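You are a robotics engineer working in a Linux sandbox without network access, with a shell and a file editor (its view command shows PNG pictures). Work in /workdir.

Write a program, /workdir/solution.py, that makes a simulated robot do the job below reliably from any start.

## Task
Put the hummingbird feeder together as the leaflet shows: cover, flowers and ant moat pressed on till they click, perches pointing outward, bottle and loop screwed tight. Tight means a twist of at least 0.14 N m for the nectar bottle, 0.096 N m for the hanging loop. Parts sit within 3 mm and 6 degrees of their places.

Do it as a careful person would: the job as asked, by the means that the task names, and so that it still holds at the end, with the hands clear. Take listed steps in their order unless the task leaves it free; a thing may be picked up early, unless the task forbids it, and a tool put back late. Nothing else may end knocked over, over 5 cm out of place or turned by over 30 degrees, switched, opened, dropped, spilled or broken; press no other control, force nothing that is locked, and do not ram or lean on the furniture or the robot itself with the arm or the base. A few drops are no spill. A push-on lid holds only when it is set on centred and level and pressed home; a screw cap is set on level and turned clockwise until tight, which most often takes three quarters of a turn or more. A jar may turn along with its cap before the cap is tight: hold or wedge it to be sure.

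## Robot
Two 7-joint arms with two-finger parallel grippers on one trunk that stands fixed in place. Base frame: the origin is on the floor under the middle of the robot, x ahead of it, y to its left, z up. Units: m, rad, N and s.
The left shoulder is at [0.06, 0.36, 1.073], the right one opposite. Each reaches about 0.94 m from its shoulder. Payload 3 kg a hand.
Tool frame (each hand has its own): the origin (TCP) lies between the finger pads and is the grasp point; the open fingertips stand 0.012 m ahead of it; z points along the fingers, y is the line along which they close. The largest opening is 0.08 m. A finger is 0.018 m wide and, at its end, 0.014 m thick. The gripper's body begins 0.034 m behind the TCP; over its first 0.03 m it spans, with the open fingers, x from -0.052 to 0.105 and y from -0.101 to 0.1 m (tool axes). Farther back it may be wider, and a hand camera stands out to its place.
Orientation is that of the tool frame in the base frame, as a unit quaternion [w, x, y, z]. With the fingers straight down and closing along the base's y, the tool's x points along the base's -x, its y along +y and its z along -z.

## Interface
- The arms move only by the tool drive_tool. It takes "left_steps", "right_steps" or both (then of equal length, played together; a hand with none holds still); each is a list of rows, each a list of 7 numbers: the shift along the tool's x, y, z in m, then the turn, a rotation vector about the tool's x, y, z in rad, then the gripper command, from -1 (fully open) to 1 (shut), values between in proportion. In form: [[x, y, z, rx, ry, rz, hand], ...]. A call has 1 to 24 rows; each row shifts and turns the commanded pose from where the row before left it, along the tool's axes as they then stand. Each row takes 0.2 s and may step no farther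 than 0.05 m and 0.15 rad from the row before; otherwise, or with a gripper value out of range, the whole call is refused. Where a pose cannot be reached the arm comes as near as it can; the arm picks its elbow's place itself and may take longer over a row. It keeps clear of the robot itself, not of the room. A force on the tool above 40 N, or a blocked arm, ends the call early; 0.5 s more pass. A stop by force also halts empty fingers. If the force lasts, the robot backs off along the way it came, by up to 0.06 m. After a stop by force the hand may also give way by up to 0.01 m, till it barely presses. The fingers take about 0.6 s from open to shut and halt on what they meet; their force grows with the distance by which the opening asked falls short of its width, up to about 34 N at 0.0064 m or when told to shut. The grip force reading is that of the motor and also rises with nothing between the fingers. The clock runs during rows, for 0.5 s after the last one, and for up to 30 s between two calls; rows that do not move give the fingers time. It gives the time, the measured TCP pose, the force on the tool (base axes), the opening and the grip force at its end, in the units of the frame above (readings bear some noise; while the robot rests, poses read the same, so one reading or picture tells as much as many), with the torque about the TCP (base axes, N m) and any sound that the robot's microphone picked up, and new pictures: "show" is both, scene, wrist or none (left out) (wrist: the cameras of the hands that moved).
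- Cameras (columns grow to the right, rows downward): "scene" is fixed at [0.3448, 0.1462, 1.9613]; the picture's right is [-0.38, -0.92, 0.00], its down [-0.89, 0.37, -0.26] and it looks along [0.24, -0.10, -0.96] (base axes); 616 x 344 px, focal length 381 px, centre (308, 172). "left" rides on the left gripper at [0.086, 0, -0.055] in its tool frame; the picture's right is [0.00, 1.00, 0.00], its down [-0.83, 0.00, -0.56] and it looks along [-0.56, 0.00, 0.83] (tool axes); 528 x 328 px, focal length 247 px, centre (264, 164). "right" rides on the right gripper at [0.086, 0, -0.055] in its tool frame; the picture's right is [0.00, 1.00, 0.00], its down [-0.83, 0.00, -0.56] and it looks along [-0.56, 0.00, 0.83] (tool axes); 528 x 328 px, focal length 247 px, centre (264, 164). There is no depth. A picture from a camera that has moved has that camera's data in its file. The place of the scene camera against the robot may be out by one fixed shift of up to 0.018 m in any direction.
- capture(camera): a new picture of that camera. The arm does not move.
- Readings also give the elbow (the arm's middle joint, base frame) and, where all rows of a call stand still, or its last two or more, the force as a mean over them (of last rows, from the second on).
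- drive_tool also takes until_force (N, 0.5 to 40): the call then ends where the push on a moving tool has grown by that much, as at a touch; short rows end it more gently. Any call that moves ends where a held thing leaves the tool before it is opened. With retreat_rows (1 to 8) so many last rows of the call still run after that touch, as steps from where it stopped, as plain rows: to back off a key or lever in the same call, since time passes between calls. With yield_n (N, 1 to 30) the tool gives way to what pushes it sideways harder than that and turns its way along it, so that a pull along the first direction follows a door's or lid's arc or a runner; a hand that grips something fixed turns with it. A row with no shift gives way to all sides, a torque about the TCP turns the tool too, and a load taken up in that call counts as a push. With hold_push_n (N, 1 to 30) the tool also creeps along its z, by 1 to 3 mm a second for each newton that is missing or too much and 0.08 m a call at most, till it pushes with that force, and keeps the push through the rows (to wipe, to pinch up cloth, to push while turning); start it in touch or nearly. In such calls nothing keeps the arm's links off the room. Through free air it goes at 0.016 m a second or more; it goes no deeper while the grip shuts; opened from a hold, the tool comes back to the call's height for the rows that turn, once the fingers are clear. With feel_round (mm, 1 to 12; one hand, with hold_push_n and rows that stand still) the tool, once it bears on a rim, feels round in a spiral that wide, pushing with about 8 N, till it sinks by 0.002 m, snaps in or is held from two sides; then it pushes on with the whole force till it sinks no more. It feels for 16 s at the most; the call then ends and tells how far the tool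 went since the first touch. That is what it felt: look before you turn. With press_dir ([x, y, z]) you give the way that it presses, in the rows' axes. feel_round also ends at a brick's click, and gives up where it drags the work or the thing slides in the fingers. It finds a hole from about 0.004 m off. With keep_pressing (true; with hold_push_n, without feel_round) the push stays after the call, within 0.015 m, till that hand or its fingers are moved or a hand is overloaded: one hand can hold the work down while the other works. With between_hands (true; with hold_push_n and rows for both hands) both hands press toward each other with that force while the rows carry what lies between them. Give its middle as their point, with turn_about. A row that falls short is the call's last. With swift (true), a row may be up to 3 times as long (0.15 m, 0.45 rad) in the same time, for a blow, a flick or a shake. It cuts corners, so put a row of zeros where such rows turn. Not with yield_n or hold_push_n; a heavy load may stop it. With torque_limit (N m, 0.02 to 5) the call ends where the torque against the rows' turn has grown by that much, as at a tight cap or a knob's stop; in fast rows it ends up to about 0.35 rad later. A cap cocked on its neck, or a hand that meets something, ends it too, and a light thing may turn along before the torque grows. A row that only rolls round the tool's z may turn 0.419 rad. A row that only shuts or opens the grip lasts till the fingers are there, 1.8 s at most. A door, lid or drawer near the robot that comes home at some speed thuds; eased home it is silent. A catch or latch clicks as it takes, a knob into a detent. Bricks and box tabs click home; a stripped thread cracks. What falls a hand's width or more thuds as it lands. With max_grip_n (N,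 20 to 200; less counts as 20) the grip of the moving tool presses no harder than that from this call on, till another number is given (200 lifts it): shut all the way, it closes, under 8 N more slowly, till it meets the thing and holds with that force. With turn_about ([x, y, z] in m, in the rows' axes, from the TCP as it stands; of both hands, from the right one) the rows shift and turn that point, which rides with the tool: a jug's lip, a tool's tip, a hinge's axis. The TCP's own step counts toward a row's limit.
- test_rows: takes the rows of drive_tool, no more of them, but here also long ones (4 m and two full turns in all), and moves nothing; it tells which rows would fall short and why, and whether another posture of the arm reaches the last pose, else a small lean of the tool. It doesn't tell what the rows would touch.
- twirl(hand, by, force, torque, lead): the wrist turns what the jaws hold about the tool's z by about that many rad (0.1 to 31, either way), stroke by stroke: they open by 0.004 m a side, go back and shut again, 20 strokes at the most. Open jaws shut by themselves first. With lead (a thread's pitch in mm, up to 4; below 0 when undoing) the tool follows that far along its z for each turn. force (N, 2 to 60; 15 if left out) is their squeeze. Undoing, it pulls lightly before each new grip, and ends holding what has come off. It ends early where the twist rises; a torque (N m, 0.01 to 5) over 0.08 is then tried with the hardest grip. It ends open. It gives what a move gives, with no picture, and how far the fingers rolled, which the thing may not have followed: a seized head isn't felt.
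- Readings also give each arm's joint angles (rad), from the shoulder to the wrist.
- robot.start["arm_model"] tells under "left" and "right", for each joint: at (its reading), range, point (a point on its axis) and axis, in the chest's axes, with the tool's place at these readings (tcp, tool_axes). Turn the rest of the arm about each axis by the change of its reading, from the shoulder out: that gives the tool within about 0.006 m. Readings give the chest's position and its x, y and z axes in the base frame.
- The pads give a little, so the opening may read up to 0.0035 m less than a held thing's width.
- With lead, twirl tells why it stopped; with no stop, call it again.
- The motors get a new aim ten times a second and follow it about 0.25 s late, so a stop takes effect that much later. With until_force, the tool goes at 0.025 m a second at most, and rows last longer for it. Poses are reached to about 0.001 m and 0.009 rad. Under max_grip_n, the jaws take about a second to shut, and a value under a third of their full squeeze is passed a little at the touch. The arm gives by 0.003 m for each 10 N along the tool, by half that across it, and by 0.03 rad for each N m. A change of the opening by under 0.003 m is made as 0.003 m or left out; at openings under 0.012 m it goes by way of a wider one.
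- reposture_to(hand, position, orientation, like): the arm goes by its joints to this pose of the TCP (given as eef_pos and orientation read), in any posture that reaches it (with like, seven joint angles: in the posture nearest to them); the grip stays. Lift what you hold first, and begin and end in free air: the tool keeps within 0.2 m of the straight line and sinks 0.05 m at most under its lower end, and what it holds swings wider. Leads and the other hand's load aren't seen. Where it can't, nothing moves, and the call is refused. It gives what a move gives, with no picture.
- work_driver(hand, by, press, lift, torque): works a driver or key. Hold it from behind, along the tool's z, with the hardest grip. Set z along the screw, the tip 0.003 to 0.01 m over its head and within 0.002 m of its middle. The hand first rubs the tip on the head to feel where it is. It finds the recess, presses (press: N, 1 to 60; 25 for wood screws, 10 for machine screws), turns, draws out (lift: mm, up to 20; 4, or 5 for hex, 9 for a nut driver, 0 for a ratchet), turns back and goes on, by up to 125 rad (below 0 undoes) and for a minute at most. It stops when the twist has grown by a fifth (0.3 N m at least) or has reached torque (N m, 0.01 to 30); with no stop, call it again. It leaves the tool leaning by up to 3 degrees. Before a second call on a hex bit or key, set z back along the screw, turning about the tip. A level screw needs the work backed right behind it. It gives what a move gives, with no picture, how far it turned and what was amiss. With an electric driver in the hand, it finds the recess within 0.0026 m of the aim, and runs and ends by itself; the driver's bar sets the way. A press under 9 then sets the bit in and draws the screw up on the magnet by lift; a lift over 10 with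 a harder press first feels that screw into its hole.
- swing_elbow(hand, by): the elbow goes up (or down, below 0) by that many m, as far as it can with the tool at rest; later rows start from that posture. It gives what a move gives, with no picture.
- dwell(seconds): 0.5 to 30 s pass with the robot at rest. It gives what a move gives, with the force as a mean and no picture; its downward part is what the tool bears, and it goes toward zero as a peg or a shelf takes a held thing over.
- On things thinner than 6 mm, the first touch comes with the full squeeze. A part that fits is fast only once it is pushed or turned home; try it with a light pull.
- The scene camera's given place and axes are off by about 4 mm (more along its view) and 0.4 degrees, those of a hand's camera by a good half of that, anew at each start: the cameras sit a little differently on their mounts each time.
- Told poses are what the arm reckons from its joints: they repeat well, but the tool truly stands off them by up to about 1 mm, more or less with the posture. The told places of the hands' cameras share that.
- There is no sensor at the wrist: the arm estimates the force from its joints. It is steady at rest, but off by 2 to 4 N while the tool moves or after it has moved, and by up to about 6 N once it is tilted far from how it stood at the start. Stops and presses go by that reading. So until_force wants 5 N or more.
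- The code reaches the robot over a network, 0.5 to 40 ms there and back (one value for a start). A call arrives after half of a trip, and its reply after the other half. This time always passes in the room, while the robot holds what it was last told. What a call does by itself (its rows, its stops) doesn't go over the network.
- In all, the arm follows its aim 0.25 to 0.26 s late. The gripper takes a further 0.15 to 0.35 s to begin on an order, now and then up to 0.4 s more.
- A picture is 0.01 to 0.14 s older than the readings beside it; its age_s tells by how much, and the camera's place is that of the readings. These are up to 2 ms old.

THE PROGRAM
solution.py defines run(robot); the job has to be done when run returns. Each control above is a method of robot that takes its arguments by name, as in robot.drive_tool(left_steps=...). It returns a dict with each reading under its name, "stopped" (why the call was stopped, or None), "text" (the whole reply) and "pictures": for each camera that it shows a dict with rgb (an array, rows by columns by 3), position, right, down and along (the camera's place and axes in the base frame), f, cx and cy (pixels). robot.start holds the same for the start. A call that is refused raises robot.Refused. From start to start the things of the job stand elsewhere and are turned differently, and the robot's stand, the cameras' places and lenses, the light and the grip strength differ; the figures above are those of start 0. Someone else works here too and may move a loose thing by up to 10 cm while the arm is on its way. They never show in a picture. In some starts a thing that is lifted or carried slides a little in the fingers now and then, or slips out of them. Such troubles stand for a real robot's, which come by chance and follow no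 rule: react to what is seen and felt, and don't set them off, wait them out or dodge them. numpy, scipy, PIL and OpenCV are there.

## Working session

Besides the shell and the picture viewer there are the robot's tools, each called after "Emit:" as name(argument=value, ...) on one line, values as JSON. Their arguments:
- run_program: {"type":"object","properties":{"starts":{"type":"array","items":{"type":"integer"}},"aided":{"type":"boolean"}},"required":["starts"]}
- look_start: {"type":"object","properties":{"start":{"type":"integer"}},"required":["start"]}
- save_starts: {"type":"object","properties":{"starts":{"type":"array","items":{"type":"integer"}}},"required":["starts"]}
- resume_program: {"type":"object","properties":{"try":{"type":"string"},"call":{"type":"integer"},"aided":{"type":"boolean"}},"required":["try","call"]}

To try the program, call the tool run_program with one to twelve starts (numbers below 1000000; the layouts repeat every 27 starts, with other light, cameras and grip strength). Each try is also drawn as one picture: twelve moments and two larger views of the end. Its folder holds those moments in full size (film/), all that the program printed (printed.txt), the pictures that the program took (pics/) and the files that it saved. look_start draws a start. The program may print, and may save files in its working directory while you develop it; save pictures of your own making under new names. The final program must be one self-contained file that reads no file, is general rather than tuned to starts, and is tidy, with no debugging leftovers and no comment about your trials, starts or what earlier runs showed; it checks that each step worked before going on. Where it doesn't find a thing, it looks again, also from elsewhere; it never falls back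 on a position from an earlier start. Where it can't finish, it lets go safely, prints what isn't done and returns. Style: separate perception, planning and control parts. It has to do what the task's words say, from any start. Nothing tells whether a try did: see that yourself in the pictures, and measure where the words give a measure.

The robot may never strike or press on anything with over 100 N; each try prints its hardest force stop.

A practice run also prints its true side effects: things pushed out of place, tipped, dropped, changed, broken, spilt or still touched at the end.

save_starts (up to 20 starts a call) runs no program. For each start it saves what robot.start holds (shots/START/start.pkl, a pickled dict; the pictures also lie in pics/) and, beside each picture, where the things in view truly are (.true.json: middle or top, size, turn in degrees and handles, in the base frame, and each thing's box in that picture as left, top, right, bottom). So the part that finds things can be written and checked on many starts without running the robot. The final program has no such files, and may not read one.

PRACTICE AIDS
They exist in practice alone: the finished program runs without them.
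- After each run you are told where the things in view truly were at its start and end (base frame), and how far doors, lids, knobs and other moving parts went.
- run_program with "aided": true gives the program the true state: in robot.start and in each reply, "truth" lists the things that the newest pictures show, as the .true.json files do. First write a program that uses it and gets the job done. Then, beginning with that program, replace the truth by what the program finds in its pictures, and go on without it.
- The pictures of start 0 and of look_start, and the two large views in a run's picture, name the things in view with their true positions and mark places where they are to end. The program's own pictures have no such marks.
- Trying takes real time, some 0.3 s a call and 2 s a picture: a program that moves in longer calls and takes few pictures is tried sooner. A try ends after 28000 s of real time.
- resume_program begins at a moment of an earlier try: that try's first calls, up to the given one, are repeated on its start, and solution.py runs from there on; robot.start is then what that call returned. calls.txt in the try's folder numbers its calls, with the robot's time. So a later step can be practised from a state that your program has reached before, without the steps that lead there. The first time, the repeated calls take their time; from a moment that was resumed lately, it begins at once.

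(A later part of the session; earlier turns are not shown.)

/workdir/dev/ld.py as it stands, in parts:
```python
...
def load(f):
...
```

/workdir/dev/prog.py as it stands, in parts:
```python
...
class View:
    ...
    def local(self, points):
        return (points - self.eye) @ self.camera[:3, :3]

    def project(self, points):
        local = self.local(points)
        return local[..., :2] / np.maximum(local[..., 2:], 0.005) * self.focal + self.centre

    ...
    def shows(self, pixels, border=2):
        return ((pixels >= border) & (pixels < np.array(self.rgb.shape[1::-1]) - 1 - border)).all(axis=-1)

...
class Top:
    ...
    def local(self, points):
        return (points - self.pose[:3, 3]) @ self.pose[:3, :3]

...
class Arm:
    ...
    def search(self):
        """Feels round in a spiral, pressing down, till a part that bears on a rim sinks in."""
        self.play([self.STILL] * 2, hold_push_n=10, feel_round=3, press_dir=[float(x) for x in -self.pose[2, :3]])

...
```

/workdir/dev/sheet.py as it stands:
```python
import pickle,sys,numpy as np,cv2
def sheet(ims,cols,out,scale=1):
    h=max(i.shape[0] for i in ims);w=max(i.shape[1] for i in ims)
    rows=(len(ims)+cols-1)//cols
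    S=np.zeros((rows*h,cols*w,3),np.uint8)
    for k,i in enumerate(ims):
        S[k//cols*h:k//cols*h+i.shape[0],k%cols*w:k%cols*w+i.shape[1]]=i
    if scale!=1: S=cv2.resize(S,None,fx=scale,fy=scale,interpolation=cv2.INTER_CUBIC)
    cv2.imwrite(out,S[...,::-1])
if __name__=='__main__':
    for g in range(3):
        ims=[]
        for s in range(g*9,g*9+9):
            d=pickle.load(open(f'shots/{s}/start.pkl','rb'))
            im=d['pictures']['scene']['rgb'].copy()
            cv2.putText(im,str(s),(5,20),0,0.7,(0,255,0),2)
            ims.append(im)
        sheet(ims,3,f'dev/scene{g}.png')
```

```bash
cd /workdir/dev; cat tail.py; cat build.py; cat lg.py ld.py st.py verdict.py; ls ../runs | tail -15
```

```text
# ---- development logging
import pickle, time, base64, traceback
LOG = dict(calls=0, job=None, truth=[], n=0, t0=time.time())
RESUME = None
def P(*a):
    line = ' '.join(map(str, ('[%d]' % LOG['calls'], *a)))
    with open('log.txt', 'a') as f: f.write(line + '\n')
    if a[0].startswith(('DONE', 'GAVE', 'not clear')): print(line)
class Spy:
    def __init__(s, robot): s.r = robot; s.start = robot.start; s.Refused = robot.Refused
    def __getattr__(s, name):
        def call(**k):
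            r = getattr(s.r, name)(**k); LOG['calls'] += 1
            if name == 'capture':
                LOG['truth'] = r.get('truth', []); LOG['n'] += 1
            else:
                extra = [l[:170] for l in r['text'].split('\n') if not l.startswith(('clock', 'left_', 'right_', 'chest', 'left joints', 'right joints')) and 'changed by as much' not in l and not l.startswith('stops so far')]
                if extra: P('   text', extra)
                for h in ('left', 'right'):
                    if h + '_steps' in k and LOG['job']:
                        arm = LOG['job'].arms[h]; w, *xyz = r[h + '_orientation']; R = Rotation.from_quat([*xyz, w]).as_matrix()
                        e = arm.reach.posture(np.array(r[h + '_eef_pos']), R[:, 2]).elbow - r[h + '_elbow']
                        if np.linalg.norm(e) > 0.12: P('   elbow off', h, e.round(2))
            return r
        return call
def truth_error(part):
    T = [t for t in LOG['truth'] if part.kind.name in t['name']]
    if not T: return ''
    c = moved(part.pose, (part.kind.points.min(0) + part.kind.points.max(0)) / 2)
    t = min(T, key=lambda t: np.linalg.norm(c - t['centre']))
    ref = part.pose[:3, 0] if part.pose[2, 2] > 0.8 else part.footing[:3, 0]
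    yaw = t['yaw'] + {FLOWER: -90, BOTTLE: 180, LOOP: -90 if part.pose[2, 2] < 0.8 else 0}.get(part.kind, 0)
    return 'err %s yaw %.1f tilt %.0f/%d' % (((c - t['centre']) * 1e3).round(1), wrapped(azimuth(ref) - yaw, 90 if part.kind is COVER else part.kind.symmetry or 1), angle_between(part.pose[:3, 2], Z), t['tilt'])
_fit = fit_outlines
def fit_outlines(views, parts, others, pivot, *a, **k):
    f = _fit(views, parts, others, pivot, *a, **k); LOG.setdefault('fits', []).append('%.2f/%d' % (f.support, f.points)); return f
def fits(): return ' '.join(LOG.pop('fits', [])[-3:])
def dump(tag, *objects):
    out = []
    for o in objects:
        if isinstance(o, View): o = ('view', LOG['n'], o.focal, o.centre, o.camera, o.fingers, o.white, cv2.imencode('.png', o.rgb)[1])
        elif isinstance(o, Part): o = ('part', kn(o.kind), o.pose)
        elif isinstance(o, Scene): o = ('scene', (o.top.pose, *o.top.size, o.top.leaflet), [(kn(p.kind), p.pose) for p in o.loose], [(p.kind.name, p.pose) for p in o.feeder], o.site)
        out.append(o)
    pickle.dump((out, LOG['truth']), open('d%04d_%s.pkl' % (LOG['calls'], tag), 'wb'))
def wrap(cls, name, before=None, after=None):
    f = getattr(cls, name); static = isinstance(cls.__dict__[name], staticmethod)
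    def g(*a, **k):
        if before: before(*a, **k)
        try: r = f(*a, **k)
        except Trouble as e: P('  !', name, e, fits()); raise
        if after: after(r, *a, **k)
        return r
    setattr(cls, name, staticmethod(g) if static else g)
def kn(k): return k.name + '#' * k.variants.index(k)
def state(job):
    s = job.scene
    return dict(top=(s.top.pose, *s.top.size, s.top.leaflet), loose=[(kn(p.kind), p.pose) for p in s.loose], feeder=[(p.kind.name, p.pose) for p in s.feeder], site=s.site,
                arms={h: (a.opening, a.calibrated, a.mount, a.offset) for h, a in job.arms.items()}, active=job.active and job.active.side,
                screwed=job.screwed, tight=[p.kind.name for p in job.tight], calls=LOG['calls'])
wrap(Job, 'advance', lambda job: job.scene and pickle.dump(state(job), open('s%04d.pkl' % LOG['calls'], 'wb')))
wrap(Job, 'carry_out', lambda job, m: P('MOVE', m.reach.side, kn(m.part.kind), 'seat' if m.seated else 'lay', 'cost %.1f' % m.cost, m.part.middle[:2].round(3), '->', m.goal[:2, 3].round(3), 'pitch %.0f' % angle_between((m.part.pose @ m.grasp.pose)[:3, 2], -Z), 't%.0f' % (time.time() - LOG['t0'])))
wrap(Job, 'calibrate', None, lambda r, job, arm: P(' calib', arm.side, arm.calibrated, (arm.mount[:3, 3] * 1e3).round(1), (rotation_vector(arm.mount[:3, :3]) * 1e3).round(1), 'top %.4f' % (job.scene.top.height - arm.offset[2]), fits()))
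wrap(Scene, 'take_stock', lambda s, views: dump('stock', s, *views), lambda r, s, views: P(' stock', 'top %.3f' % s.top.height, ' '.join('%s%s' % (p.kind.name[:3], p.middle[:2].round(2)) for p in s.loose), fits()[:0]))
wrap(Scene, 'measure', lambda s, v, p: dump('measure', s, v, p), lambda r, s, v, p: P(' measure', kn(p.kind), truth_error(p), fits()))
wrap(Scene, 'measure_feeder', lambda s, v, g, held=(): dump('feeder', s, v, g, *held), lambda r, s, v, g, held=(): P(' feeder', g.kind.name, 'turn %.1f' % r, g.position.round(4), truth_error(g), fits()))
wrap(Scene, 'confirm', None, lambda r, s, v, p: P(' confirm', truth_error(p), 'rel %.1f' % wrapped(azimuth(p.pose[:3, 0]) - azimuth(s.feeder[0].pose[:3, 0]), 90), fits()))
def _held0(job, view):
    arm, part, grasp, _ = job.load; LOG['g'] = grasp.pose; part.pose = arm.pose @ inverse(grasp.pose); dump('held', job.scene, view, part, arm.pose)
def _held1(r, job, view):
    c = inverse(job.load.grasp.pose) @ LOG['g']
    P(' held', (c[:3, 3] * 1e3).round(1), np.degrees(rotation_vector(c[:3, :3])).round(1), 'w', job.load.arm.width, truth_error(job.load.part), fits())
wrap(Job, 'check_load', _held0, _held1)
wrap(Arm, 'press', None, lambda r, arm, h, f: P('  press', f, '%.1f' % (r * 1e3), arm.clicked))
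wrap(Arm, 'search', None, lambda r, arm: P('  search', 'z %.4f' % arm.pose[2, 3], arm.clicked))
wrap(Arm, 'screw', None, lambda r, arm, a, p: P('  screw', a, 'z %.4f' % arm.pose[2, 3], 'F', arm.bearing))
def run(robot):
    job = LOG['job'] = Job(Spy(robot))
    if RESUME:
        d = pickle.loads(base64.b64decode(RESUME)); K = {kn(v): v for k in KINDS for v in k.variants}; s = job.scene = Scene(Top(*d['top'])); LOG['calls'] = d['calls']
        s.loose, s.feeder, s.site = [Part(K[n], p) for n, p in d['loose']], [Part(K[n], p) for n, p in d['feeder']], d['site']
        job.planner = Planner(s, [a.reach for a in job.arms.values()]); job.active = job.arms.get(d['active'])
        for h, a in job.arms.items(): a.opening, a.calibrated, a.mount, a.offset = d['arms'][h]
        job.screwed = d['screwed']; job.tight = [p for p in s.feeder if p.kind.name in d['tight']]
    try:
        job.assemble(); P('DONE setbacks', job.setbacks.total(), 't%.0f' % (time.time() - LOG['t0']))
    except Trouble as trouble:
        P('GAVE UP', trouble)
        try: job.let_go()
        except Trouble as e: P('not clear', e)
import glob,sys,base64
src=''.join(open(f).read() for f in sorted(glob.glob('/workdir/dev/src/*.py')))
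open('/workdir/dev/prog.py','w').write(src.rstrip()+'\n')
if len(sys.argv)>1:
    tail=open(sys.argv[1]).read() if sys.argv[1]!='final' else ''
    if len(sys.argv)>2: tail=tail.replace('RESUME = None','RESUME = %r'%base64.b64encode(open(sys.argv[2],'rb').read()))
    open('/workdir/solution.py','w').write(src.rstrip()+'\n'+tail)
import sys,re
run,a,b=sys.argv[1],int(sys.argv[2]),int(sys.argv[3])
for l in open(f'/workdir/runs/{run}/log.txt'):
    n=int(l[1:l.index(']')])
    if a<=n<=b and 'advance' not in l: print(re.sub(r' +',' ',l.rstrip())[:170])
import sys,glob,pickle,time; sys.path.insert(0,'/workdir/dev')
from prog import *
from sheet import sheet
K={k.name+'#'*i:v for k in KINDS for i,v in enumerate(k.variants)}
def load(f):
    objs,truth=pickle.load(open(f,'rb')); out=[]; scene=None
    for o in objs:
        if isinstance(o,tuple) and o[0]=='scene':
            scene=Scene(Top(*o[1])); scene.loose=[Part(K[n],p) for n,p in o[2]]; scene.feeder=[Part(K[n],p) for n,p in o[3]]; scene.site=o[4]; o=scene
        elif isinstance(o,tuple) and o[0]=='view':
            v=View(cv2.imdecode(o[7],1),o[2],o[3]+0.5,o[4],o[5]); v.white=o[6]; o=v
        elif isinstance(o,tuple) and o[0]=='part':
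            o=next(p for p in scene.loose+scene.feeder if p.kind is K[o[1]] and np.allclose(p.pose,o[2]))
        out.append(o)
    return out,truth
def overlay(v,parts,scale=2):
    im=cv2.resize(v.rgb,None,fx=scale,fy=scale,interpolation=cv2.INTER_CUBIC); im=(255*(im/255.)**0.75).astype(np.uint8)
    for p in parts:
        solids=p.solids()
        for col in {s.colour for s in solids if s.sharp}:
            try: _,px,_=outline(v,[s for s in solids if s.colour==col])
            except Exception: continue
            for q in (px*scale+(scale-1)/2).round().astype(int)[::2]:
                if 0<=q[0]<im.shape[1] and 0<=q[1]<im.shape[0]: im[q[1],q[0]]=(0,255,255)
    return im
if __name__=='__main__':
    run=sys.argv[1]; ims=[]; scale=2 if len(sys.argv)<5 else 1
    for n in sys.argv[2:]:
        for f in sorted(glob.glob(f'/workdir/runs/{run}/d{int(n):04d}_*.pkl'))[-1:]:
            o,t=load(f); ims+=[overlay(v,o[0].feeder+o[0].loose,scale) for v in o if isinstance(v,View)]
    sheet(ims,1 if scale==2 and len(ims)<3 else 2,'/workdir/dev/a.png',1 if len(ims)<7 else 0.5 if scale==2 else 1)
from ld import *
def state(run,n):
    d=pickle.load(open(f'/workdir/runs/{run}/s{n:04d}.pkl','rb')); s=Scene(Top(*d['top']))
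    s.loose,s.feeder,s.site=[Part(K[n],p) for n,p in d['loose']],[Part(K[n],p) for n,p in d['feeder']],d['site']
    num=int(run.split('start')[1]); st=pickle.load(open(f'/workdir/shots/{num%27}/start.pkl','rb'))
    return s,Planner(s,[Reach(st,h) for h in ('left','right')])
def draw(s,extra=(),name='a.png',scale=1300):
    top=s.top; W,H=int((top.size[1]+0.2)*scale),int((top.size[0]+0.2)*scale); im=np.full((H,W,3),255,np.uint8)
    px=lambda p:np.c_[(top.size[1]+0.1-top.local(p)[:,1])*scale,(top.size[0]+0.1-top.local(p)[:,0])*scale].astype(np.int32)
    cv2.polylines(im,[px(moved(top.pose,np.array([[0,0,0],[top.size[0],0,0],[*top.size,0],[0,top.size[1],0]])))],True,(0,0,0))
    cv2.polylines(im,[px(top.leaflet)],True,(120,120,120))
    col={'red':(220,0,0),'black':(0,0,0),'yellow':(220,180,0),'green':(0,150,0),'clear':(100,160,255),'metal':(90,90,90)}
    for p in s.feeder+s.loose+list(extra):
        for so in p.solids(): cv2.polylines(im,[cv2.convexHull(px(so.points))],True,col[so.colour])
    if s.site is not None: cv2.circle(im,tuple(px(s.site[None])[0].tolist()),int(0.112*scale),(200,200,200))
    cv2.imwrite('/workdir/dev/'+name,im[...,::-1]); return im
"""usage: verdict.py RUN...  short account of tries from their logs"""
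import sys,glob,re
for run in sys.argv[1:]:
    for d in sorted(glob.glob(f'/workdir/runs/{run}*')):
        try: L=open(d+'/log.txt').read().split('\n')
        except OSError: continue
        moves=' '.join('%s%s%s'%(m[1][0].upper(),m[2][:3],'>' if m[3]=='seat' else '~') for l in L if (m:=re.search(r'MOVE (\w+) (\w+) (\w+)',l)))
        print(d.split('/')[-1],moves,'| held',sum(' held ' in l for l in L))
        last=None
        for l in L:
            if ('!' in l and ' advance' not in l) or 'DONE' in l or 'GAVE' in l or ('text' in l and l.count('snap')==0) or 'elbow' in l:
                key=l.split(']',1)[1][:14]
                if key!=last: print('    ',l[:210])
                last=key
032_start12
033_start12
034_start17
035_start0
035_start1
035_start10
035_start14
035_start15
035_start16
035_start17
035_start18
035_start2
035_start4
035_start5
035_start8
```

```bash
cd /workdir/dev; python verdict.py 035
```

```text
035_start0 Rcov~ Rcov~ Rbas> Lper> Lper> Lper> Rper> Lper> Rcov> Lflo> Lflo> Lflo> Rflo> Rbot> Rbot> Rmoa> Rloo> Rloo> | held 13
     [272]    elbow off right [-0.07  0.12  0.05]
     [524] DONE setbacks 0 t1326
035_start1 Rcov~ Rcov~ Rbas> Rper> Lper> Lper> Rper> Lper~ Lper> Rcov> Lflo> Lflo> Lflo> Lflo> Rbot~ Rbot> Rbot> Rmoa> Rloo~ Rloo> | held 15
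     [319]   ! measure the bottle is not where it was 0.31/449
     [319]   ! carry_out the bottle is not where it was 
     [323]    elbow off right [-0.06 -0.17  0.04]
     [340]   ! take_stock not in sight: bottle 0.31/171 0.15/169 0.51/136
     [350]    elbow off left [-0.   -0.14  0.02]
     [378]    text ['the right tool went since the first touch: [0.0029, -0.0008, -0.0079]', 'stopped in row 2 (right hand): it sank and bears again, or is held from two sides; the commanded pose is now the measured
     [617] DONE setbacks 1 t1601
035_start10 Rper~ Rper~ Rcov~ Rloo~ Rbas> Rper> Rper> Lper~ Lper~ Lper> | held 6
     [79]    text ['stopped in row 10 (right hand): the held thing left the tool; the commanded pose is now the measured one']
     [79]   ! carry_out the right arm was stopped: stopped in row 10 (right hand): the held thing left the tool; the commanded pose is now the measured one 
     [115]    elbow off right [-0.05  0.11  0.03]
     [374] GAVE UP no arm can get the perch to its place
035_start14 Rcov~ Rcov~ Rbas> Lper> Lper> Lper> Lper~ Rper> Lper~ Rper> Rcov> Lflo> Lflo> Lflo> Lflo> Rbot~ Rbot> Rbot> Rmoa> Rloo~ Rloo> | held 15
     [104]    text ['the left tool went since the first touch: [0.0013, 0.0003, -0.0046]']
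     [109]   ! confirm the perch is not seen in its place 0.17/166
     [109]   ! carry_out the perch is not seen in its place 
     [173]    elbow off left [-0.01 -0.16  0.04]
     [366]   ! measure the bottle is not where it was 0.19/368
     [366]   ! carry_out the bottle is not where it was 
     [500]    text ['the right tool went since the first touch: [0.0, -0.0014, -0.0081]', 'stopped in row 2 (right hand): it sank and bears again, or is held from two sides; the commanded pose is now the measured on
     [542]    text ['stopped in row 5 (right hand): the held thing left the tool; the commanded pose is now the measured one']
     [543]    text ['the right tool went since the first touch: [-0.0009, -0.0032, -0.0007]', 'heard: thud']
     [547]   ! measure_feeder the feeder is not where it was 0.10/136
     [547]   ! confirm the feeder is not where it was 
     [547]   ! carry_out the feeder is not where it was 
     [560]    elbow off left [ 0.   -0.12  0.02]
     [729] GAVE UP no arm can get the loop to its place
     [730]    elbow off right [-0.12  0.15  0.06]
035_start15 Rper~ Rper~ Rcov~ Rflo~ Rbas> Lper> Lper> Rper> Lper> Lper> Rcov> Lflo> Rflo> Lflo> Lflo> Rbot> Rbot> Rmoa> Rloo~ Rloo> | held 13
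     [17]   ! take_stock not in sight: base 0.31/159 0.76/170 0.64/118
     [183]    elbow off right [-0.01  0.18  0.04]
     [269]    text ['the left tool went since the first touch: [-0.003, -0.0009, -0.0014]']
     [316]    elbow off left [0.07 0.14 0.08]
     [613] DONE setbacks 0 t1650
035_start16 Rcov~ Rcov~ Rbas> Lper> Lper> Lper> Rper~ Rper> Lper~ Lper> Rcov> Lflo> Lflo> Lflo> Lflo> Rbot> Rbot> Rmoa> Rloo> | held 13
     [163]    text ['the right tool went since the first touch: [-0.0008, -0.0016, -0.012]', 'stopped in row 2 (right hand): it sank and bears again, or is held from two sides; the commanded pose is now the measured
     [555] DONE setbacks 0 t1412
035_start17 Rbas> Rbas> Rper> Rper~ Rper~ Rper> Lper~ Lper~ Lper~ Rper> Lper~ Rper> Rcov> Rcov> Rflo> Rflo> Lflo~ Lflo~ Lflo~ Lflo~ Lflo~ Lflo~ Lflo~ Lflo~ Lflo~ | held 13
     [65]    text ['the right tool went since the first touch: [-0.0011, -0.0009, -0.0121]', 'stopped in row 2 (right hand): it sank and bears again, or is held from two sides; the commanded pose is now the measured
     [81]    text ['heard: thud', 'stopped in row 5 (right hand): the held thing left the tool; the commanded pose is now the measured one']
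     [81]   ! carry_out the right arm was stopped: stopped in row 5 (right hand): the held thing left the tool; the commanded pose is now the measured one 
     [140]    text ['the right tool went since the first touch: [0.0013, -0.0009, -0.0119]', 'stopped in row 2 (right hand): it sank and bears again, or is held from two sides; the commanded pose is now the measured
     [149]   ! measure the perch is not where it was 0.26/163
     [149]   ! carry_out the perch is not where it was 
     [181]    elbow off left [0.04 0.13 0.05]
     [335]    text ['left hand out of reach, approached as far as the arm can: row 6 (row 6: joint 1 at its end (1 is at the shoulder); short by 0.023 m and 0.017 rad)']
     [335]    elbow off left [-0.1  -0.14  0.14]
     [336]    text ['left hand out of reach, approached as far as the arm can: row 1 (row 1: joint 1 at its end (1 is at the shoulder); short by 0.023 m and 0.017 rad)']
     [336]    elbow off left [-0.1  -0.14  0.14]
     [337]    text ['left hand out of reach, approached as far as the arm can: row 1 (row 1: joint 1 at its end (1 is at the shoulder); short by 0.023 m and 0.017 rad)']
     [337]    elbow off left [-0.1  -0.14  0.14]
     [338]    text ['left hand out of reach, approached as far as the arm can: row 1 (row 1: joint 1 at its end (1 is at the shoulder); short by 0.023 m and 0.017 rad)']
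     [338]    elbow off left [-0.1  -0.14  0.14]
     [338]   ! carry_out the left arm falls short of its goal 
     [339]    elbow off left [-0.1  -0.14  0.14]
     [340]    text ['left hand out of reach, approached as far as the arm can: row 1 (row 1: joint 1 at its end (1 is at the shoulder); short by 0.019 m and 0.0 rad)']
     [340]    elbow off left [-0.1  -0.14  0.13]
     [374]    text ['left hand out of reach, approached as far as the arm can: row 6 (row 6: joint 1 at its end (1 is at the shoulder); short by 0.023 m and 0.017 rad)']
     [374]    elbow off left [-0.1  -0.14  0.14]
     [375]    text ['left hand out of reach, approached as far as the arm can: row 1 (row 1: joint 1 at its end (1 is at the shoulder); short by 0.022 m and 0.0 rad)']
     [375]    elbow off left [-0.1  -0.14  0.14]
     [376]    text ['left hand out of reach, approached as far as the arm can: row 1 (row 1: joint 1 at its end (1 is at the shoulder); short by 0.023 m and 0.0 rad)']
     [376]    elbow off left [-0.1  -0.14  0.14]
     [377]    text ['left hand out of reach, approached as far as the arm can: row 1 (row 1: joint 1 at its end (1 is at the shoulder); short by 0.023 m and 0.0 rad)']
     [377]    elbow off left [-0.1  -0.14  0.14]
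     [377]   ! carry_out the left arm falls short of its goal 
     [378]    elbow off left [-0.1  -0.14  0.14]
     [379]    text ['left hand out of reach, approached as far as the arm can: row 1 (row 1: joint 1 at its end (1 is at the shoulder); short by 0.017 m and 0.0 rad)']
     [379]    elbow off left [-0.1  -0.13  0.14]
     [413]    text ['left hand out of reach, approached as far as the arm can: row 6 (row 6: joint 1 at its end (1 is at the shoulder); short by 0.022 m and 0.017 rad)']
     [413]    elbow off left [-0.1  -0.14  0.14]
     [414]    text ['left hand out of reach, approached as far as the arm can: row 1 (row 1: joint 1 at its end (1 is at the shoulder); short by 0.021 m and 0.017 rad)']
     [414]    elbow off left [-0.1  -0.14  0.14]
     [415]    text ['left hand out of reach, approached as far as the arm can: row 1 (row 1: joint 1 at its end (1 is at the shoulder); short by 0.021 m and 0.017 rad)']
     [415]    elbow off left [-0.1  -0.14  0.14]
     [416]    text ['left hand out of reach, approached as far as the arm can: row 1 (row 1: joint 1 at its end (1 is at the shoulder); short by 0.021 m and 0.017 rad)']
     [416]    elbow off left [-0.1  -0.14  0.14]
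     [416]   ! carry_out the left arm falls short of its goal 
     [417]    elbow off left [-0.1  -0.14  0.14]
     [418]    text ['left hand out of reach, approached as far as the arm can: row 1 (row 1: joint 1 at its end (1 is at the shoulder); short by 0.02 m and 0.0 rad)']
     [418]    elbow off left [-0.1  -0.14  0.14]
     [450]    text ['left hand out of reach, approached as far as the arm can: row 6 (row 6: joint 1 at its end (1 is at the shoulder); short by 0.022 m and 0.017 rad)']
     [450]    elbow off left [-0.1  -0.14  0.14]
     [451]    text ['left hand out of reach, approached as far as the arm can: row 1 (row 1: joint 1 at its end (1 is at the shoulder); short by 0.022 m and 0.017 rad)']
     [451]    elbow off left [-0.1  -0.14  0.14]
     [452]    text ['left hand out of reach, approached as far as the arm can: row 1 (row 1: joint 1 at its end (1 is at the shoulder); short by 0.022 m and 0.017 rad)']
     [452]    elbow off left [-0.1  -0.14  0.14]
     [453]    text ['left hand out of reach, approached as far as the arm can: row 1 (row 1: joint 1 at its end (1 is at the shoulder); short by 0.022 m and 0.0 rad)']
     [453]    elbow off left [-0.1  -0.14  0.14]
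     [453]   ! carry_out the left arm falls short of its goal 
     [454]    elbow off left [-0.1  -0.14  0.14]
     [455]    text ['left hand out of reach, approached as far as the arm can: row 1 (row 1: joint 1 at its end (1 is at the shoulder); short by 0.017 m and 0.0 rad)']
     [455]    elbow off left [-0.1  -0.13  0.13]
     [488]    text ['left hand out of reach, approached as far as the arm can: row 6 (row 6: joint 1 at its end (1 is at the shoulder); short by 0.023 m and 0.017 rad)']
     [488]    elbow off left [-0.1  -0.14  0.14]
     [489]    text ['left hand out of reach, approached as far as the arm can: row 1 (row 1: joint 1 at its end (1 is at the shoulder); short by 0.024 m and 0.017 rad)']
     [489]    elbow off left [-0.1  -0.14  0.14]
     [490]    text ['left hand out of reach, approached as far as the arm can: row 1 (row 1: joint 1 at its end (1 is at the shoulder); short by 0.023 m and 0.017 rad)']
     [490]    elbow off left [-0.1  -0.14  0.14]
     [491]    text ['left hand out of reach, approached as far as the arm can: row 1 (row 1: joint 1 at its end (1 is at the shoulder); short by 0.023 m and 0.017 rad)']
     [491]    elbow off left [-0.1  -0.14  0.14]
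     [491]   ! carry_out the left arm falls short of its goal 
     [492]    elbow off left [-0.1  -0.14  0.14]
     [493]    text ['left hand out of reach, approached as far as the arm can: row 1 (row 1: joint 1 at its end (1 is at the shoulder); short by 0.019 m and 0.0 rad)']
     [493]    elbow off left [-0.1  -0.14  0.13]
     [526]    text ['left hand out of reach, approached as far as the arm can: row 6 (row 6: joint 1 at its end (1 is at the shoulder); short by 0.023 m and 0.017 rad)']
     [526]    elbow off left [-0.1  -0.14  0.14]
     [527]    text ['left hand out of reach, approached as far as the arm can: row 1 (row 1: joint 1 at its end (1 is at the shoulder); short by 0.022 m and 0.0 rad)']
     [527]    elbow off left [-0.1  -0.14  0.14]
     [528]    text ['left hand out of reach, approached as far as the arm can: row 1 (row 1: joint 1 at its end (1 is at the shoulder); short by 0.022 m and 0.0 rad)']
     [528]    elbow off left [-0.1  -0.14  0.14]
     [529]    text ['left hand out of reach, approached as far as the arm can: row 1 (row 1: joint 1 at its end (1 is at the shoulder); short by 0.022 m and 0.0 rad)']
     [529]    elbow off left [-0.1  -0.14  0.14]
     [529]   ! carry_out the left arm falls short of its goal 
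     [530]    elbow off left [-0.1  -0.14  0.14]
     [531]    text ['left hand out of reach, approached as far as the arm can: row 1 (row 1: joint 1 at its end (1 is at the shoulder); short by 0.019 m and 0.0 rad)']
     [531]    elbow off left [-0.1  -0.14  0.14]
     [564]    text ['left hand out of reach, approached as far as the arm can: row 8 (row 8: joint 1 at its end (1 is at the shoulder); short by 0.022 m and 0.052 rad)']
     [564]    elbow off left [-0.1  -0.14  0.14]
     [565]    text ['left hand out of reach, approached as far as the arm can: row 1 (row 1: joint 1 at its end (1 is at the shoulder); short by 0.021 m and 0.052 rad)']
     [565]    elbow off left [-0.1  -0.14  0.14]
     [566]    text ['left hand out of reach, approached as far as the arm can: row 1 (row 1: joint 1 at its end (1 is at the shoulder); short by 0.021 m and 0.035 rad)']
     [566]    elbow off left [-0.1  -0.14  0.14]
     [567]    text ['left hand out of reach, approached as far as the arm can: row 1 (row 1: joint 1 at its end (1 is at the shoulder); short by 0.021 m and 0.035 rad)']
     [567]    elbow off left [-0.1  -0.14  0.14]
     [567]   ! carry_out the left arm falls short of its goal 
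     [568]    elbow off left [-0.1  -0.14  0.14]
     [569]    text ['left hand out of reach, approached as far as the arm can: row 1 (row 1: joint 1 at its end (1 is at the shoulder); short by 0.019 m and 0.0 rad)']
     [569]    elbow off left [-0.1  -0.14  0.14]
     [603]    text ['left hand out of reach, approached as far as the arm can: row 18 (row 18: joint 1 at its end (1 is at the shoulder); short by 0.011 m and 0.087 rad)']
     [603]    elbow off left [-0.1  -0.14  0.14]
     [604]    text ['left hand out of reach, approached as far as the arm can: row 1 (row 1: joint 1 at its end (1 is at the shoulder); short by 0.008 m and 0.052 rad)']
     [604]    elbow off left [-0.1  -0.14  0.14]
     [605]    text ['left hand out of reach, approached as far as the arm can: row 1 (row 1: joint 1 at its end (1 is at the shoulder); short by 0.009 m and 0.07 rad)']
     [605]    elbow off left [-0.1  -0.14  0.15]
     [606]    text ['left hand out of reach, approached as far as the arm can: row 1 (row 1: joint 1 at its end (1 is at the shoulder); short by 0.018 m and 0.14 rad)']
     [606]    elbow off left [-0.1  -0.14  0.14]
     [606]   ! carry_out the left arm falls short of its goal 
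     [607]    elbow off left [-0.1  -0.14  0.14]
     [608]    text ['left hand out of reach, approached as far as the arm can: row 1 (row 1: joint 1 at its end (1 is at the shoulder); short by 0.019 m and 0.0 rad)']
     [608]    elbow off left [-0.1  -0.14  0.13]
     [641]    text ['left hand out of reach, approached as far as the arm can: row 17 (row 17: joint 1 at its end (1 is at the shoulder); short by 0.008 m and 0.052 rad)']
     [641]    elbow off left [-0.1  -0.14  0.15]
     [642]    text ['left hand out of reach, approached as far as the arm can: row 1 (row 1: joint 1 at its end (1 is at the shoulder); short by 0.01 m and 0.07 rad)']
     [642]    elbow off left [-0.1  -0.14  0.15]
     [643]    text ['left hand out of reach, approached as far as the arm can: row 1 (row 1: joint 1 at its end (1 is at the shoulder); short by 0.007 m and 0.035 rad)']
     [643]    elbow off left [-0.1  -0.14  0.15]
     [644]    text ['left hand out of reach, approached as far as the arm can: row 1 (row 1: joint 1 at its end (1 is at the shoulder); short by 0.018 m and 0.105 rad)']
     [644]    elbow off left [-0.1  -0.14  0.15]
     [644]   ! carry_out the left arm falls short of its goal 
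     [644] GAVE UP the left arm falls short of its goal
     [645]    elbow off left [-0.1  -0.14  0.15]
     [646]    text ['left hand out of reach, approached as far as the arm can: row 1 (row 1: joint 1 at its end (1 is at the shoulder); short by 0.019 m and 0.0 rad)']
     [646]    elbow off left [-0.11 -0.14  0.15]
035_start18 Rcov~ Rcov~ Rbas> Rbas> Lper> Lper> Lper> Lper> Rper~ Rper> Rcov~ Rcov> Rflo> Lflo> Lflo> Lflo> Rbot> Rbot> Rmoa> Rloo~ Rloo> Rloo> | held 24
     [60]    text ['stopped in row 1 (right hand): the held thing left the tool; the commanded pose is now the measured one']
     [60]   ! carry_out the right arm was stopped: stopped in row 1 (right hand): the held thing left the tool; the commanded pose is now the measured one 
     [100]    elbow off right [-0.03 -0.13  0.03]
     [155]    text ['the left tool went since the first touch: [-0.0013, 0.0006, -0.012]', 'stopped in row 2 (left hand): it sank and bears again, or is held from two sides; the commanded pose is now the measured on
     [185]    elbow off right [-0.03  0.11  0.03]
     [192]    text ['stopped in row 1 (right hand): the held thing left the tool; the commanded pose is now the measured one']
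     [192]    elbow off right [-0.01  0.12  0.02]
     [192]   ! carry_out the right arm was stopped: stopped in row 1 (right hand): the held thing left the tool; the commanded pose is now the measured one 
     [193]    elbow off right [-0.01  0.12  0.02]
     [276]    text ['the right tool went since the first touch: [-0.0028, -0.0008, -0.0008]']
     [276]    elbow off right [ 0.07 -0.16  0.07]
     [507]    text ['the right tool went since the first touch: [-0.0009, -0.0025, -0.0025]', 'stopped in row 2 (right hand): the held thing left the tool; the commanded pose is now the measured one']
     [518]   ! confirm the loop is not seen in its place 0.13/226
     [518]   ! carry_out the loop is not seen in its place 
     [521]    elbow off right [-0.02 -0.12  0.03]
     [659] DONE setbacks 3 t1662
035_start2 Rper~ Rper~ | held 3
     [43]    text ['stopped in row 9 (right hand): the held thing left the tool; the commanded pose is now the measured one']
     [43]   ! carry_out the right arm was stopped: stopped in row 9 (right hand): the held thing left the tool; the commanded pose is now the measured one 
     [64]   ! take_stock not in sight: perch 0.73/142 0.74/151 0.77/70
     [85]    elbow off right [-0.    0.14  0.02]
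     [102]   ! take_stock not in sight: perch 0.70/142 0.74/149 0.43/67
     [103]    elbow off right [-0.01  0.18  0.04]
     [120]   ! take_stock not in sight: perch 0.86/153 0.18/117 0.70/138
     [123]    elbow off right [-0.03  0.23  0.07]
     [140]   ! take_stock not in sight: perch 0.71/142 0.77/150 0.74/70
     [141]    elbow off right [-0.06  0.27  0.11]
     [159]   ! take_stock not in sight: perch 0.85/153 0.19/128 0.74/137
     [162]    elbow off right [-0.08  0.3   0.14]
     [180]   ! take_stock not in sight: perch 0.68/142 0.77/149 0.76/71
     [181]    elbow off right [-0.11  0.31  0.17]
     [199]   ! take_stock not in sight: perch 0.86/153 0.12/121 0.74/137
     [200]    elbow off right [-0.11  0.09  0.07]
     [219]   ! take_stock not in sight: perch 0.72/142 0.73/150 0.80/71
     [220]    elbow off right [-0.15  0.33  0.21]
     [237]   ! take_stock not in sight: perch 0.55/119 0.84/154 0.74/137
     [238]    elbow off right [-0.13  0.09  0.09]
     [257]   ! take_stock not in sight: perch 0.74/141 0.39/151 0.74/70
     [258]    elbow off right [-0.15  0.33  0.22]
     [275]   ! take_stock not in sight: perch 0.67/120 0.85/153 0.75/138
     [276]    elbow off right [-0.13  0.09  0.09]
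     [295]   ! take_stock not in sight: perch 0.70/142 0.78/149 0.77/71
     [296]    elbow off right [-0.14  0.33  0.21]
     [313]   ! take_stock not in sight: perch 0.62/119 0.85/153 0.72/138
     [314]    elbow off right [-0.13  0.09  0.09]
     [333]   ! take_stock not in sight: perch 0.78/142 0.73/149 0.81/69
     [334]    elbow off right [-0.15  0.33  0.22]
     [351]   ! take_stock not in sight: perch 0.82/153 0.20/99 0.73/137
     [351] GAVE UP not in sight: perch
     [352]    elbow off right [-0.13  0.09  0.09]
035_start4 Rcov~ Rcov~ Rbas> Lper> Lper> Lper> Lper> Lper~ Lper> Rcov> Lflo> Lflo> Lflo> Lflo> Rbot~ Rbot> Rbot> Rmoa> Rmoa> Rloo> | held 18
     [118]    text ['the left tool went since the first touch: [-0.0009, -0.0006, -0.012]', 'stopped in row 2 (left hand): it sank and bears again, or is held from two sides; the commanded pose is now the measured o
     [328]    elbow off right [ 0.02 -0.12  0.03]
     [429]   ! carry_out the moat cannot be seated as it is held 
     [436]    elbow off right [0.   0.12 0.02]
     [600] DONE setbacks 1 t1540
035_start5 Rflo~ Rflo~ Rcov~ Rbas> Rper> | held 6
     [40]   ! carry_out the fingers missed the flower 
     [71]    text ['stopped in row 6 (right hand): the held thing left the tool; the commanded pose is now the measured one']
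     [71]   ! carry_out the right arm was stopped: stopped in row 6 (right hand): the held thing left the tool; the commanded pose is now the measured one 
     [122]    text ['stopped in row 15 (right hand): the held thing left the tool; the commanded pose is now the measured one']
     [122]   ! carry_out the right arm was stopped: stopped in row 15 (right hand): the held thing left the tool; the commanded pose is now the measured one 
     [135]    elbow off left [ 0.   -0.13  0.02]
     [143]   ! take_stock not in sight: perch 0.54/127 0.19/115 0.47/134
     [153]    elbow off left [-0.01 -0.16  0.04]
     [161]   ! take_stock not in sight: perch 0.19/108 0.16/150 0.48/122
     [166]    elbow off left [-0.01 -0.13  0.02]
     [182]   ! take_stock not in sight: perch 0.48/127 0.22/101 0.52/133
     [183]    elbow off right [-0.    0.14  0.02]
     [200]   ! take_stock not in sight: perch 0.25/118 0.25/170 0.51/122
     [203]    elbow off right [-0.01  0.17  0.04]
     [221]   ! take_stock not in sight: perch 0.49/128 0.16/148 0.56/133
     [222]    elbow off right [-0.03  0.23  0.08]
     [240]   ! take_stock not in sight: perch 0.21/121 0.21/162 0.57/122
     [243]    elbow off right [-0.05  0.27  0.11]
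     [261]   ! take_stock not in sight: perch 0.40/128 0.20/137 0.57/134
     [262]    elbow off right [-0.08  0.3   0.14]
     [280]   ! take_stock not in sight: perch 0.36/138 0.19/209 0.52/122
     [281]    elbow off right [-0.1   0.08  0.05]
     [300]   ! take_stock not in sight: perch 0.50/127 0.17/116 0.59/133
     [301]    elbow off right [-0.13  0.33  0.2 ]
     [318]   ! take_stock not in sight: perch 0.21/121 0.22/175 0.50/122
     [319]    elbow off right [-0.12  0.09  0.08]
     [338]   ! take_stock not in sight: perch 0.46/129 0.19/97 0.53/133
     [339]    elbow off right [-0.14  0.33  0.21]
     [356]   ! take_stock not in sight: perch 0.20/109 0.16/148 0.59/122
     [357]    elbow off right [-0.13  0.09  0.09]
     [376]   ! take_stock not in sight: perch 0.40/128 0.21/99 0.55/133
     [377]    elbow off right [-0.14  0.33  0.21]
     [394]   ! take_stock not in sight: perch 0.45/140 0.21/207 0.49/122
     [395]    elbow off right [-0.13  0.09  0.09]
     [414]   ! take_stock not in sight: perch 0.49/128 0.22/102 0.52/133
     [415]    elbow off right [-0.14  0.33  0.21]
     [432]   ! take_stock not in sight: perch 0.21/107 0.14/154 0.50/122
     [432] GAVE UP not in sight: perch
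     [433]    elbow off right [-0.13  0.09  0.09]
035_start8 Rcov~ Rcov~ Rmoa~ Rbas> Lper> Lper> Lper> Lper~ Lper> Lper~ Lper> Rcov> Lflo> Rflo> Lflo> Lflo> Rbot~ Rbot> Rbot> Rbot> Rbot> Rmoa> Rloo> | held 14
     [366]   ! carry_out something is in the way at the bottle 
     [521]    text ['the right tool went since the first touch: [0.0007, -0.0021, -0.0064]', 'stopped in row 2 (right hand): it sank and bears again, or is held from two sides; the commanded pose is now the measured
     [628] DONE setbacks 1 t1651
```

```bash
cd /workdir/dev; python - <<'E'
import pickle,numpy as np
st=pickle.load(open('/workdir/shots/17/start.pkl','rb'))
for h in ('left','right'):
    m=st['arm_model'][h]
    for k in m: print(h,k,np.round(m[k],3).tolist())
E
python lg.py 035_start17 315 345 | grep -v elbow | cut -c1-150; grep -h "joint [0-9] at" ../runs/*/log.txt | sed 's/.*\(left\|right\) hand.*\(joint [0-9] at its end\).*/\1 \2/' | sort | uniq -c
```

```text
left at [0.18, -0.304, 0.174, 2.039, 0.053, 1.402, 0.338]
left range [[-2.862, 2.862], [-1.728, 1.728], [-2.862, 2.862], [0.105, 3.037], [-2.862, 2.862], [-0.576, 3.124], [-3.648, 2.077]]
left point [[0.06, 0.36, 0.0], [0.06, 0.36, 0.0], [-0.033, 0.377, 0.302], [0.041, 0.349, 0.326], [0.41, 0.215, 0.342], [0.41, 0.215, 0.342], [0.493, 0.186, 0.236]]
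left axis [[0.0, 0.0, -1.0], [0.179, 0.984, 0.0], [0.294, -0.054, -0.954], [0.339, 0.939, 0.052], [-0.93, 0.326, 0.168], [0.331, 0.944, 0.0], [0.0, -0.0, 1.0]]
[319] press 6 -0.6 False
[320] text ['heard: snap']
[320] press 14 -0.1 True
[324] feeder cover turn 0.1 [ 0.7329 -0.3822 0.908 ] err [ 0.9 -1.2 2. ] yaw 0.0 tilt 0/0 0.84/286
[324] confirm err [ 0.7 -1.1 1.7] yaw 0.6 tilt 0/0 rel 0.4 0.89/74
[324] MOVE left flower lay cost 0.0 [0.692 0.202] -> [ 0.673 -0.028] pitch 0 t925
[324] calib left False [0. 0. 0.] [0. 0. 0.] top 0.8860
[327] measure flower err [ 3.4 -0.4 1.2] yaw -0.5 tilt 0/0 0.42/90 0.35/89 0.68/85
[335] text ['left hand out of reach, approached as far as the arm can: row 6 (row 6: joint 1 at its end (1 is at the shoulder); short by 0.023 m and 0
[336] text ['left hand out of reach, approached as far as the arm can: row 1 (row 1: joint 1 at its end (1 is at the shoulder); short by 0.023 m and 0
[337] text ['left hand out of reach, approached as far as the arm can: row 1 (row 1: joint 1 at its end (1 is at the shoulder); short by 0.023 m and 0
[338] text ['left hand out of reach, approached as far as the arm can: row 1 (row 1: joint 1 at its end (1 is at the shoulder); short by 0.023 m and 0
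[338] ! carry_out the left arm falls short of its goal
[340] text ['left hand out of reach, approached as far as the arm can: row 1 (row 1: joint 1 at its end (1 is at the shoulder); short by 0.019 m and 0
     45 left joint 1 at its endTraceback (most recent call last):
  File "<stdin>", line 5, in <module>
    return _wrapfunc(a, 'round', decimals=decimals, out=out)
    return _wrapit(obj, method, *args, **kwds)
    result = getattr(arr, method)(*args, **kwds)
numpy._core._exceptions._UFuncOutputCastingError: Cannot cast ufunc 'multiply' output from dtype('float64') to dtype('bool') with casting rule 'same_kind'
```

```bash
cd /workdir/dev; python - <<'E'
import glob,re
for d in sorted(glob.glob('/workdir/runs/*/log.txt')):
    L=open(d).read().split('\n'); n=0; last=None; out=[]
    for l in L:
        if (m:=re.search(r'MOVE (\w+) (\S+) (\w+)',l)): last=m[2]; counted=False
        if 'held thing left' in l and 'text' in l: out.append((l[:l.index(']')+1],last))
    if out: print(d.split('/')[-2],out)
E
ls ../runs/035_start2 ../runs/035_start2/pics | head -40; tail -5 ../runs/035_start2/calls.txt
```

```text
026_start1 [('[405]', 'flower')]
026_start2 [('[398]', 'bottle')]
030_start1 [('[68]', 'cover')]
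030_start3 [('[615]', 'loop')]
030_start6 [('[694]', 'moat')]
035_start10 [('[79]', 'loop')]
035_start14 [('[542]', 'loop')]
035_start17 [('[81]', 'perch')]
035_start18 [('[60]', 'base'), ('[192]', 'perch'), ('[507]', 'loop')]
035_start2 [('[43]', 'perch')]
035_start5 [('[71]', 'cover'), ('[122]', 'perch')]
../runs/035_start2:
calls.txt
d0017_stock.pkl
d0033_measure.pkl
d0035_measure.pkl
d0064_stock.pkl
d0082_stock.pkl
d0102_stock.pkl
d0120_stock.pkl
d0140_stock.pkl
d0159_stock.pkl
d0180_stock.pkl
d0199_stock.pkl
d0219_stock.pkl
d0237_stock.pkl
d0257_stock.pkl
d0275_stock.pkl
d0295_stock.pkl
d0313_stock.pkl
d0333_stock.pkl
d0351_stock.pkl
film
film.png
log.txt
pics
printed.txt
s0033.pkl
solution.py

../runs/035_start2/pics:
000_left.json
000_left.png
000_right.json
000_right.png
000_scene.json
000_scene.png
002_left.json
002_left.png
004_left.json
004_left.png
350 564.2 s drive_tool
351 564.2 s capture
352 576.9 s drive_tool
353 577.6 s drive_tool
354 580.4 s drive_tool
```

```bash
cd /workdir/dev; cat > b1.py <<'E'
from ld import *
import sys
def crops(run,n,centre,size=0.085,px=300,gamma=0.7):
    o,t=load(f'/workdir/runs/{run}/d{n:04d}_stock.pkl'); s=o[0]; ims=[]
    for v in o[1:]:
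        c=v.project(np.array([centre]))[0]; r=size*v.focal/v.local(np.array([centre]))[0,2]
        if not v.shows(c[None])[0]: continue
        M=np.array([[px/2/r,0,px/2-c[0]*px/2/r],[0,px/2/r,px/2-c[1]*px/2/r]])
        ims.append((255*(cv2.warpAffine(v.rgb,M,(px,px),flags=cv2.INTER_CUBIC)/255.)**gamma).astype(np.uint8))
    return ims,t
if __name__=='__main__':
    a,t=crops('035_start2',82,(0.678,-0.264,0.9)); print([ (x['name'],x['centre'],x['yaw'],x['tilt'],x['size']) for x in t if 'perch' in x['name']])
    b,t=crops('035_start5',161,(0.724,-0.211,0.9)); print([ (x['name'],x['centre'],x['yaw'],x['tilt'],x['size']) for x in t if 'perch' in x['name']])
    sheet(a[:8]+b[:8],4,'/workdir/dev/a.png',1)
E
python b1.py; ls ../runs/035_start5/*stock* | head -4
```

```text
[('feeder perch', [0.709, -0.253, 0.897], -97.0, 0, [0.036, 0.036, 0.017]), ('feeder perch', [0.59, 0.217, 0.893], -69.0, 0, [0.036, 0.036, 0.017]), ('feeder perch', [0.61, 0.391, 0.893], -110.0, 0, [0.036, 0.036, 0.017]), ('feeder perch', [0.675, 0.173, 0.893], -57.0, 0, [0.036, 0.036, 0.017])]
[('feeder perch', [0.731, -0.188, 0.895], 148.0, 151, [0.036, 0.036, 0.017]), ('feeder perch', [0.659, 0.242, 0.893], -93.0, 0, [0.036, 0.036, 0.017]), ('feeder perch', [0.751, 0.211, 0.893], -78.0, 0, [0.036, 0.036, 0.017]), ('feeder perch', [0.757, 0.332, 0.893], 158.0, 0, [0.036, 0.036, 0.017])]
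../runs/035_start5/d0017_stock.pkl
../runs/035_start5/d0061_stock.pkl
../runs/035_start5/d0092_stock.pkl
../runs/035_start5/d0143_stock.pkl
```

View /workdir/dev/a.png

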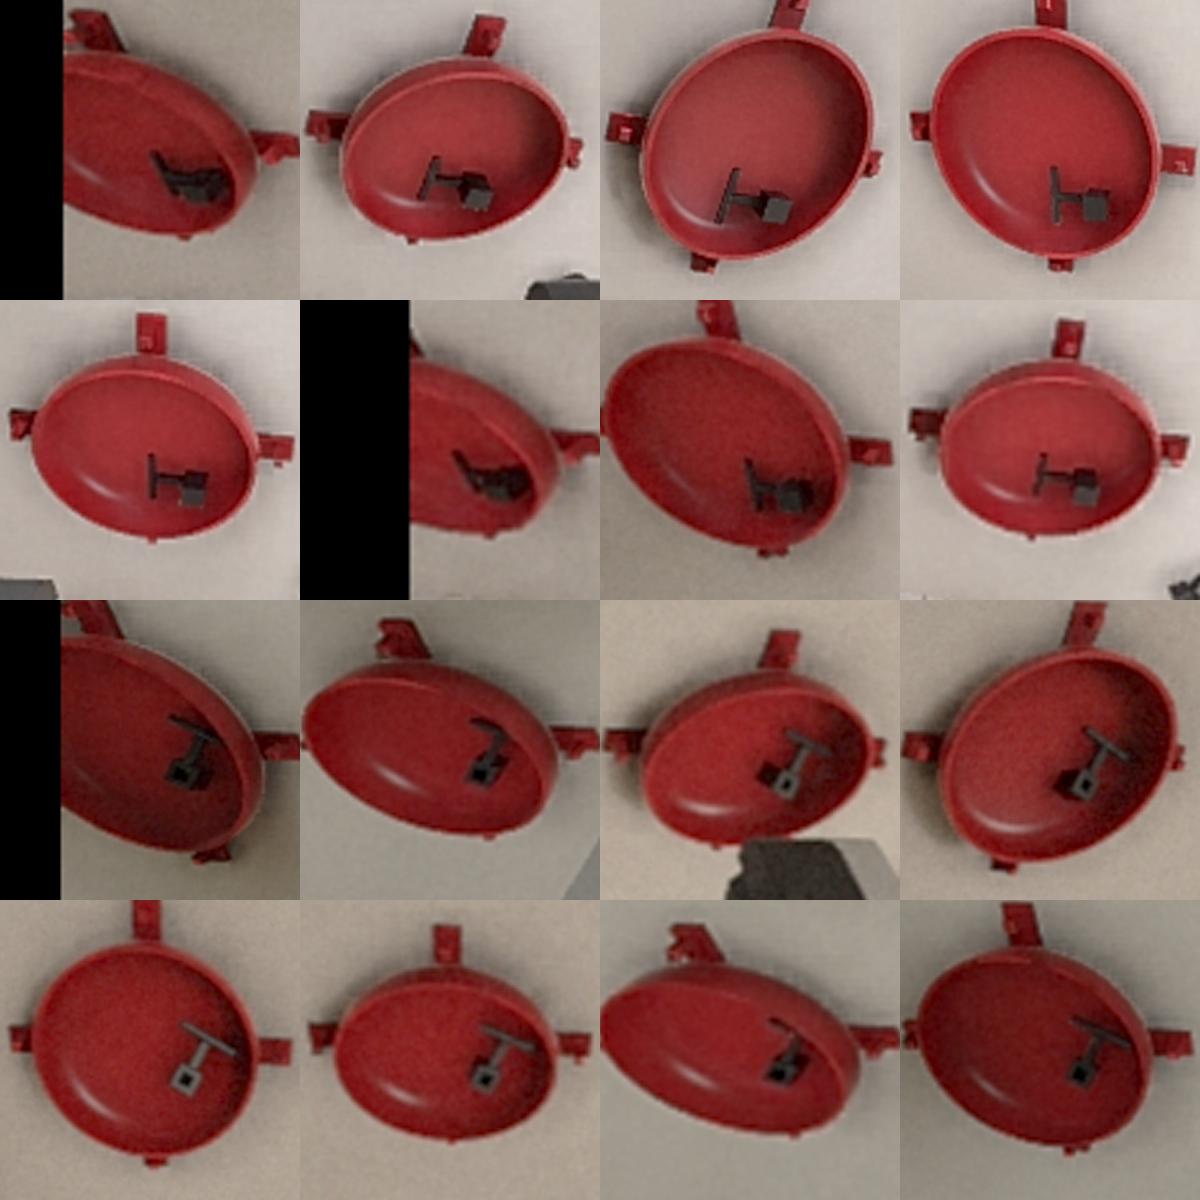

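```bash
cd /workdir/dev; python lg.py 035_start14 88 135 | grep -v elbow| cut -c1-160; echo ....; python lg.py 035_start14 515 731 | grep -v "elbow\|screw\|feeder base" | cut -c1-200
```

```text
[88] measure perch err [-0.4 0.1 -0.7] yaw 0.4 tilt 0/0 0.99/172
[97] held [ 1. -0.1 0.2] [-0. -0.3 0.2] w 0.0135 err [-0.4 0.7 -1.1] yaw -0.2 tilt 1/1 0.83/190
[97] feeder base turn -0.2 [ 0.616 -0.0993 0.884 ] err [-0. -1.3 -1.1] yaw -0.2 tilt 0/0 0.78/229
[102] press 6 12.2 False
[103] press 9 12.2 False
[104] text ['the left tool went since the first touch: [0.0013, 0.0003, -0.0046]']
[104] search z 0.9127 False
[105] press 9 7.7 False
[106] press 16 7.4 False
[109] feeder base turn -5.3 [ 0.6215 -0.0978 0.884 ] err [-0.5 1.2 -1.1] yaw 0.5 tilt 0/0 0.80/170
[109] ! confirm the perch is not seen in its place 0.17/166
[109] ! carry_out the perch is not seen in its place
[130] stock top 0.884 per[0.66 0.15] per[0.66 0.29] per[0.63 0.4 ] cov[ 0.83 -0.37] flo[0.6 0.28] flo[0.55 0.16] flo[0.54 0.28] flo[0.56 0.36] bot[ 0.86 -0.2 ] 
[130] MOVE left perch seat cost 0.7 [0.63 0.395] -> [ 0.547 -0.089] pitch 0 t410
[133] measure perch err [ 0.3 -1.2 -0.7] yaw -0.3 tilt 0/0 0.94/174
....
[524] measure loop err [ 0.1 -0.7 -1.1] yaw -2.9 tilt 106/102 0.80/245 0.47/246 0.77/244
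[524] MOVE right loop seat cost 0.0 [ 0.609 -0.369] -> [ 0.634 -0.1 ] pitch 20 t1352
[526] measure loop err [ 0.6 -0.2 -1.1] yaw -2.6 tilt 106/102 0.54/122 0.46/110 0.59/122
[536] held [-0.8 -3. -0.8] [-19. 3.2 1.7] w 0.0261 err [-0.1 0.1 -0.5] yaw -1.1 tilt 3/4 0.23/215 0.20/218 0.66/187
[536] feeder moat turn -0.0 [ 0.6345 -0.0978 1.0235] err [ 0.5 1.2 -1. ] yaw -0.4 tilt 0/0 1.00/34
[541] press 6 7.0 False
[542] text ['stopped in row 5 (right hand): the held thing left the tool; the commanded pose is now the measured one']
[542] press 9 6.7 False
[543] text ['the right tool went since the first touch: [-0.0009, -0.0032, -0.0007]', 'heard: thud']
[543] search z 1.0688 False
[544] press 9 -6.8 False
[547] ! measure_feeder the feeder is not where it was 0.10/136
[547] ! confirm the feeder is not where it was
[547] ! carry_out the feeder is not where it was
[568] stock top 0.884 loo[0.71 0.26]
[588] stock top 0.884 loo[0.71 0.26]
[608] stock top 0.884 loo[0.71 0.26]
[628] stock top 0.884 loo[0.71 0.26]
[649] stock top 0.884 loo[0.71 0.26]
[669] stock top 0.884 loo[0.71 0.26]
[689] stock top 0.884 loo[0.71 0.26]
[709] stock top 0.884 loo[0.71 0.26]
[729] stock top 0.884 loo[0.71 0.26]
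[729] GAVE UP no arm can get the loop to its place
```

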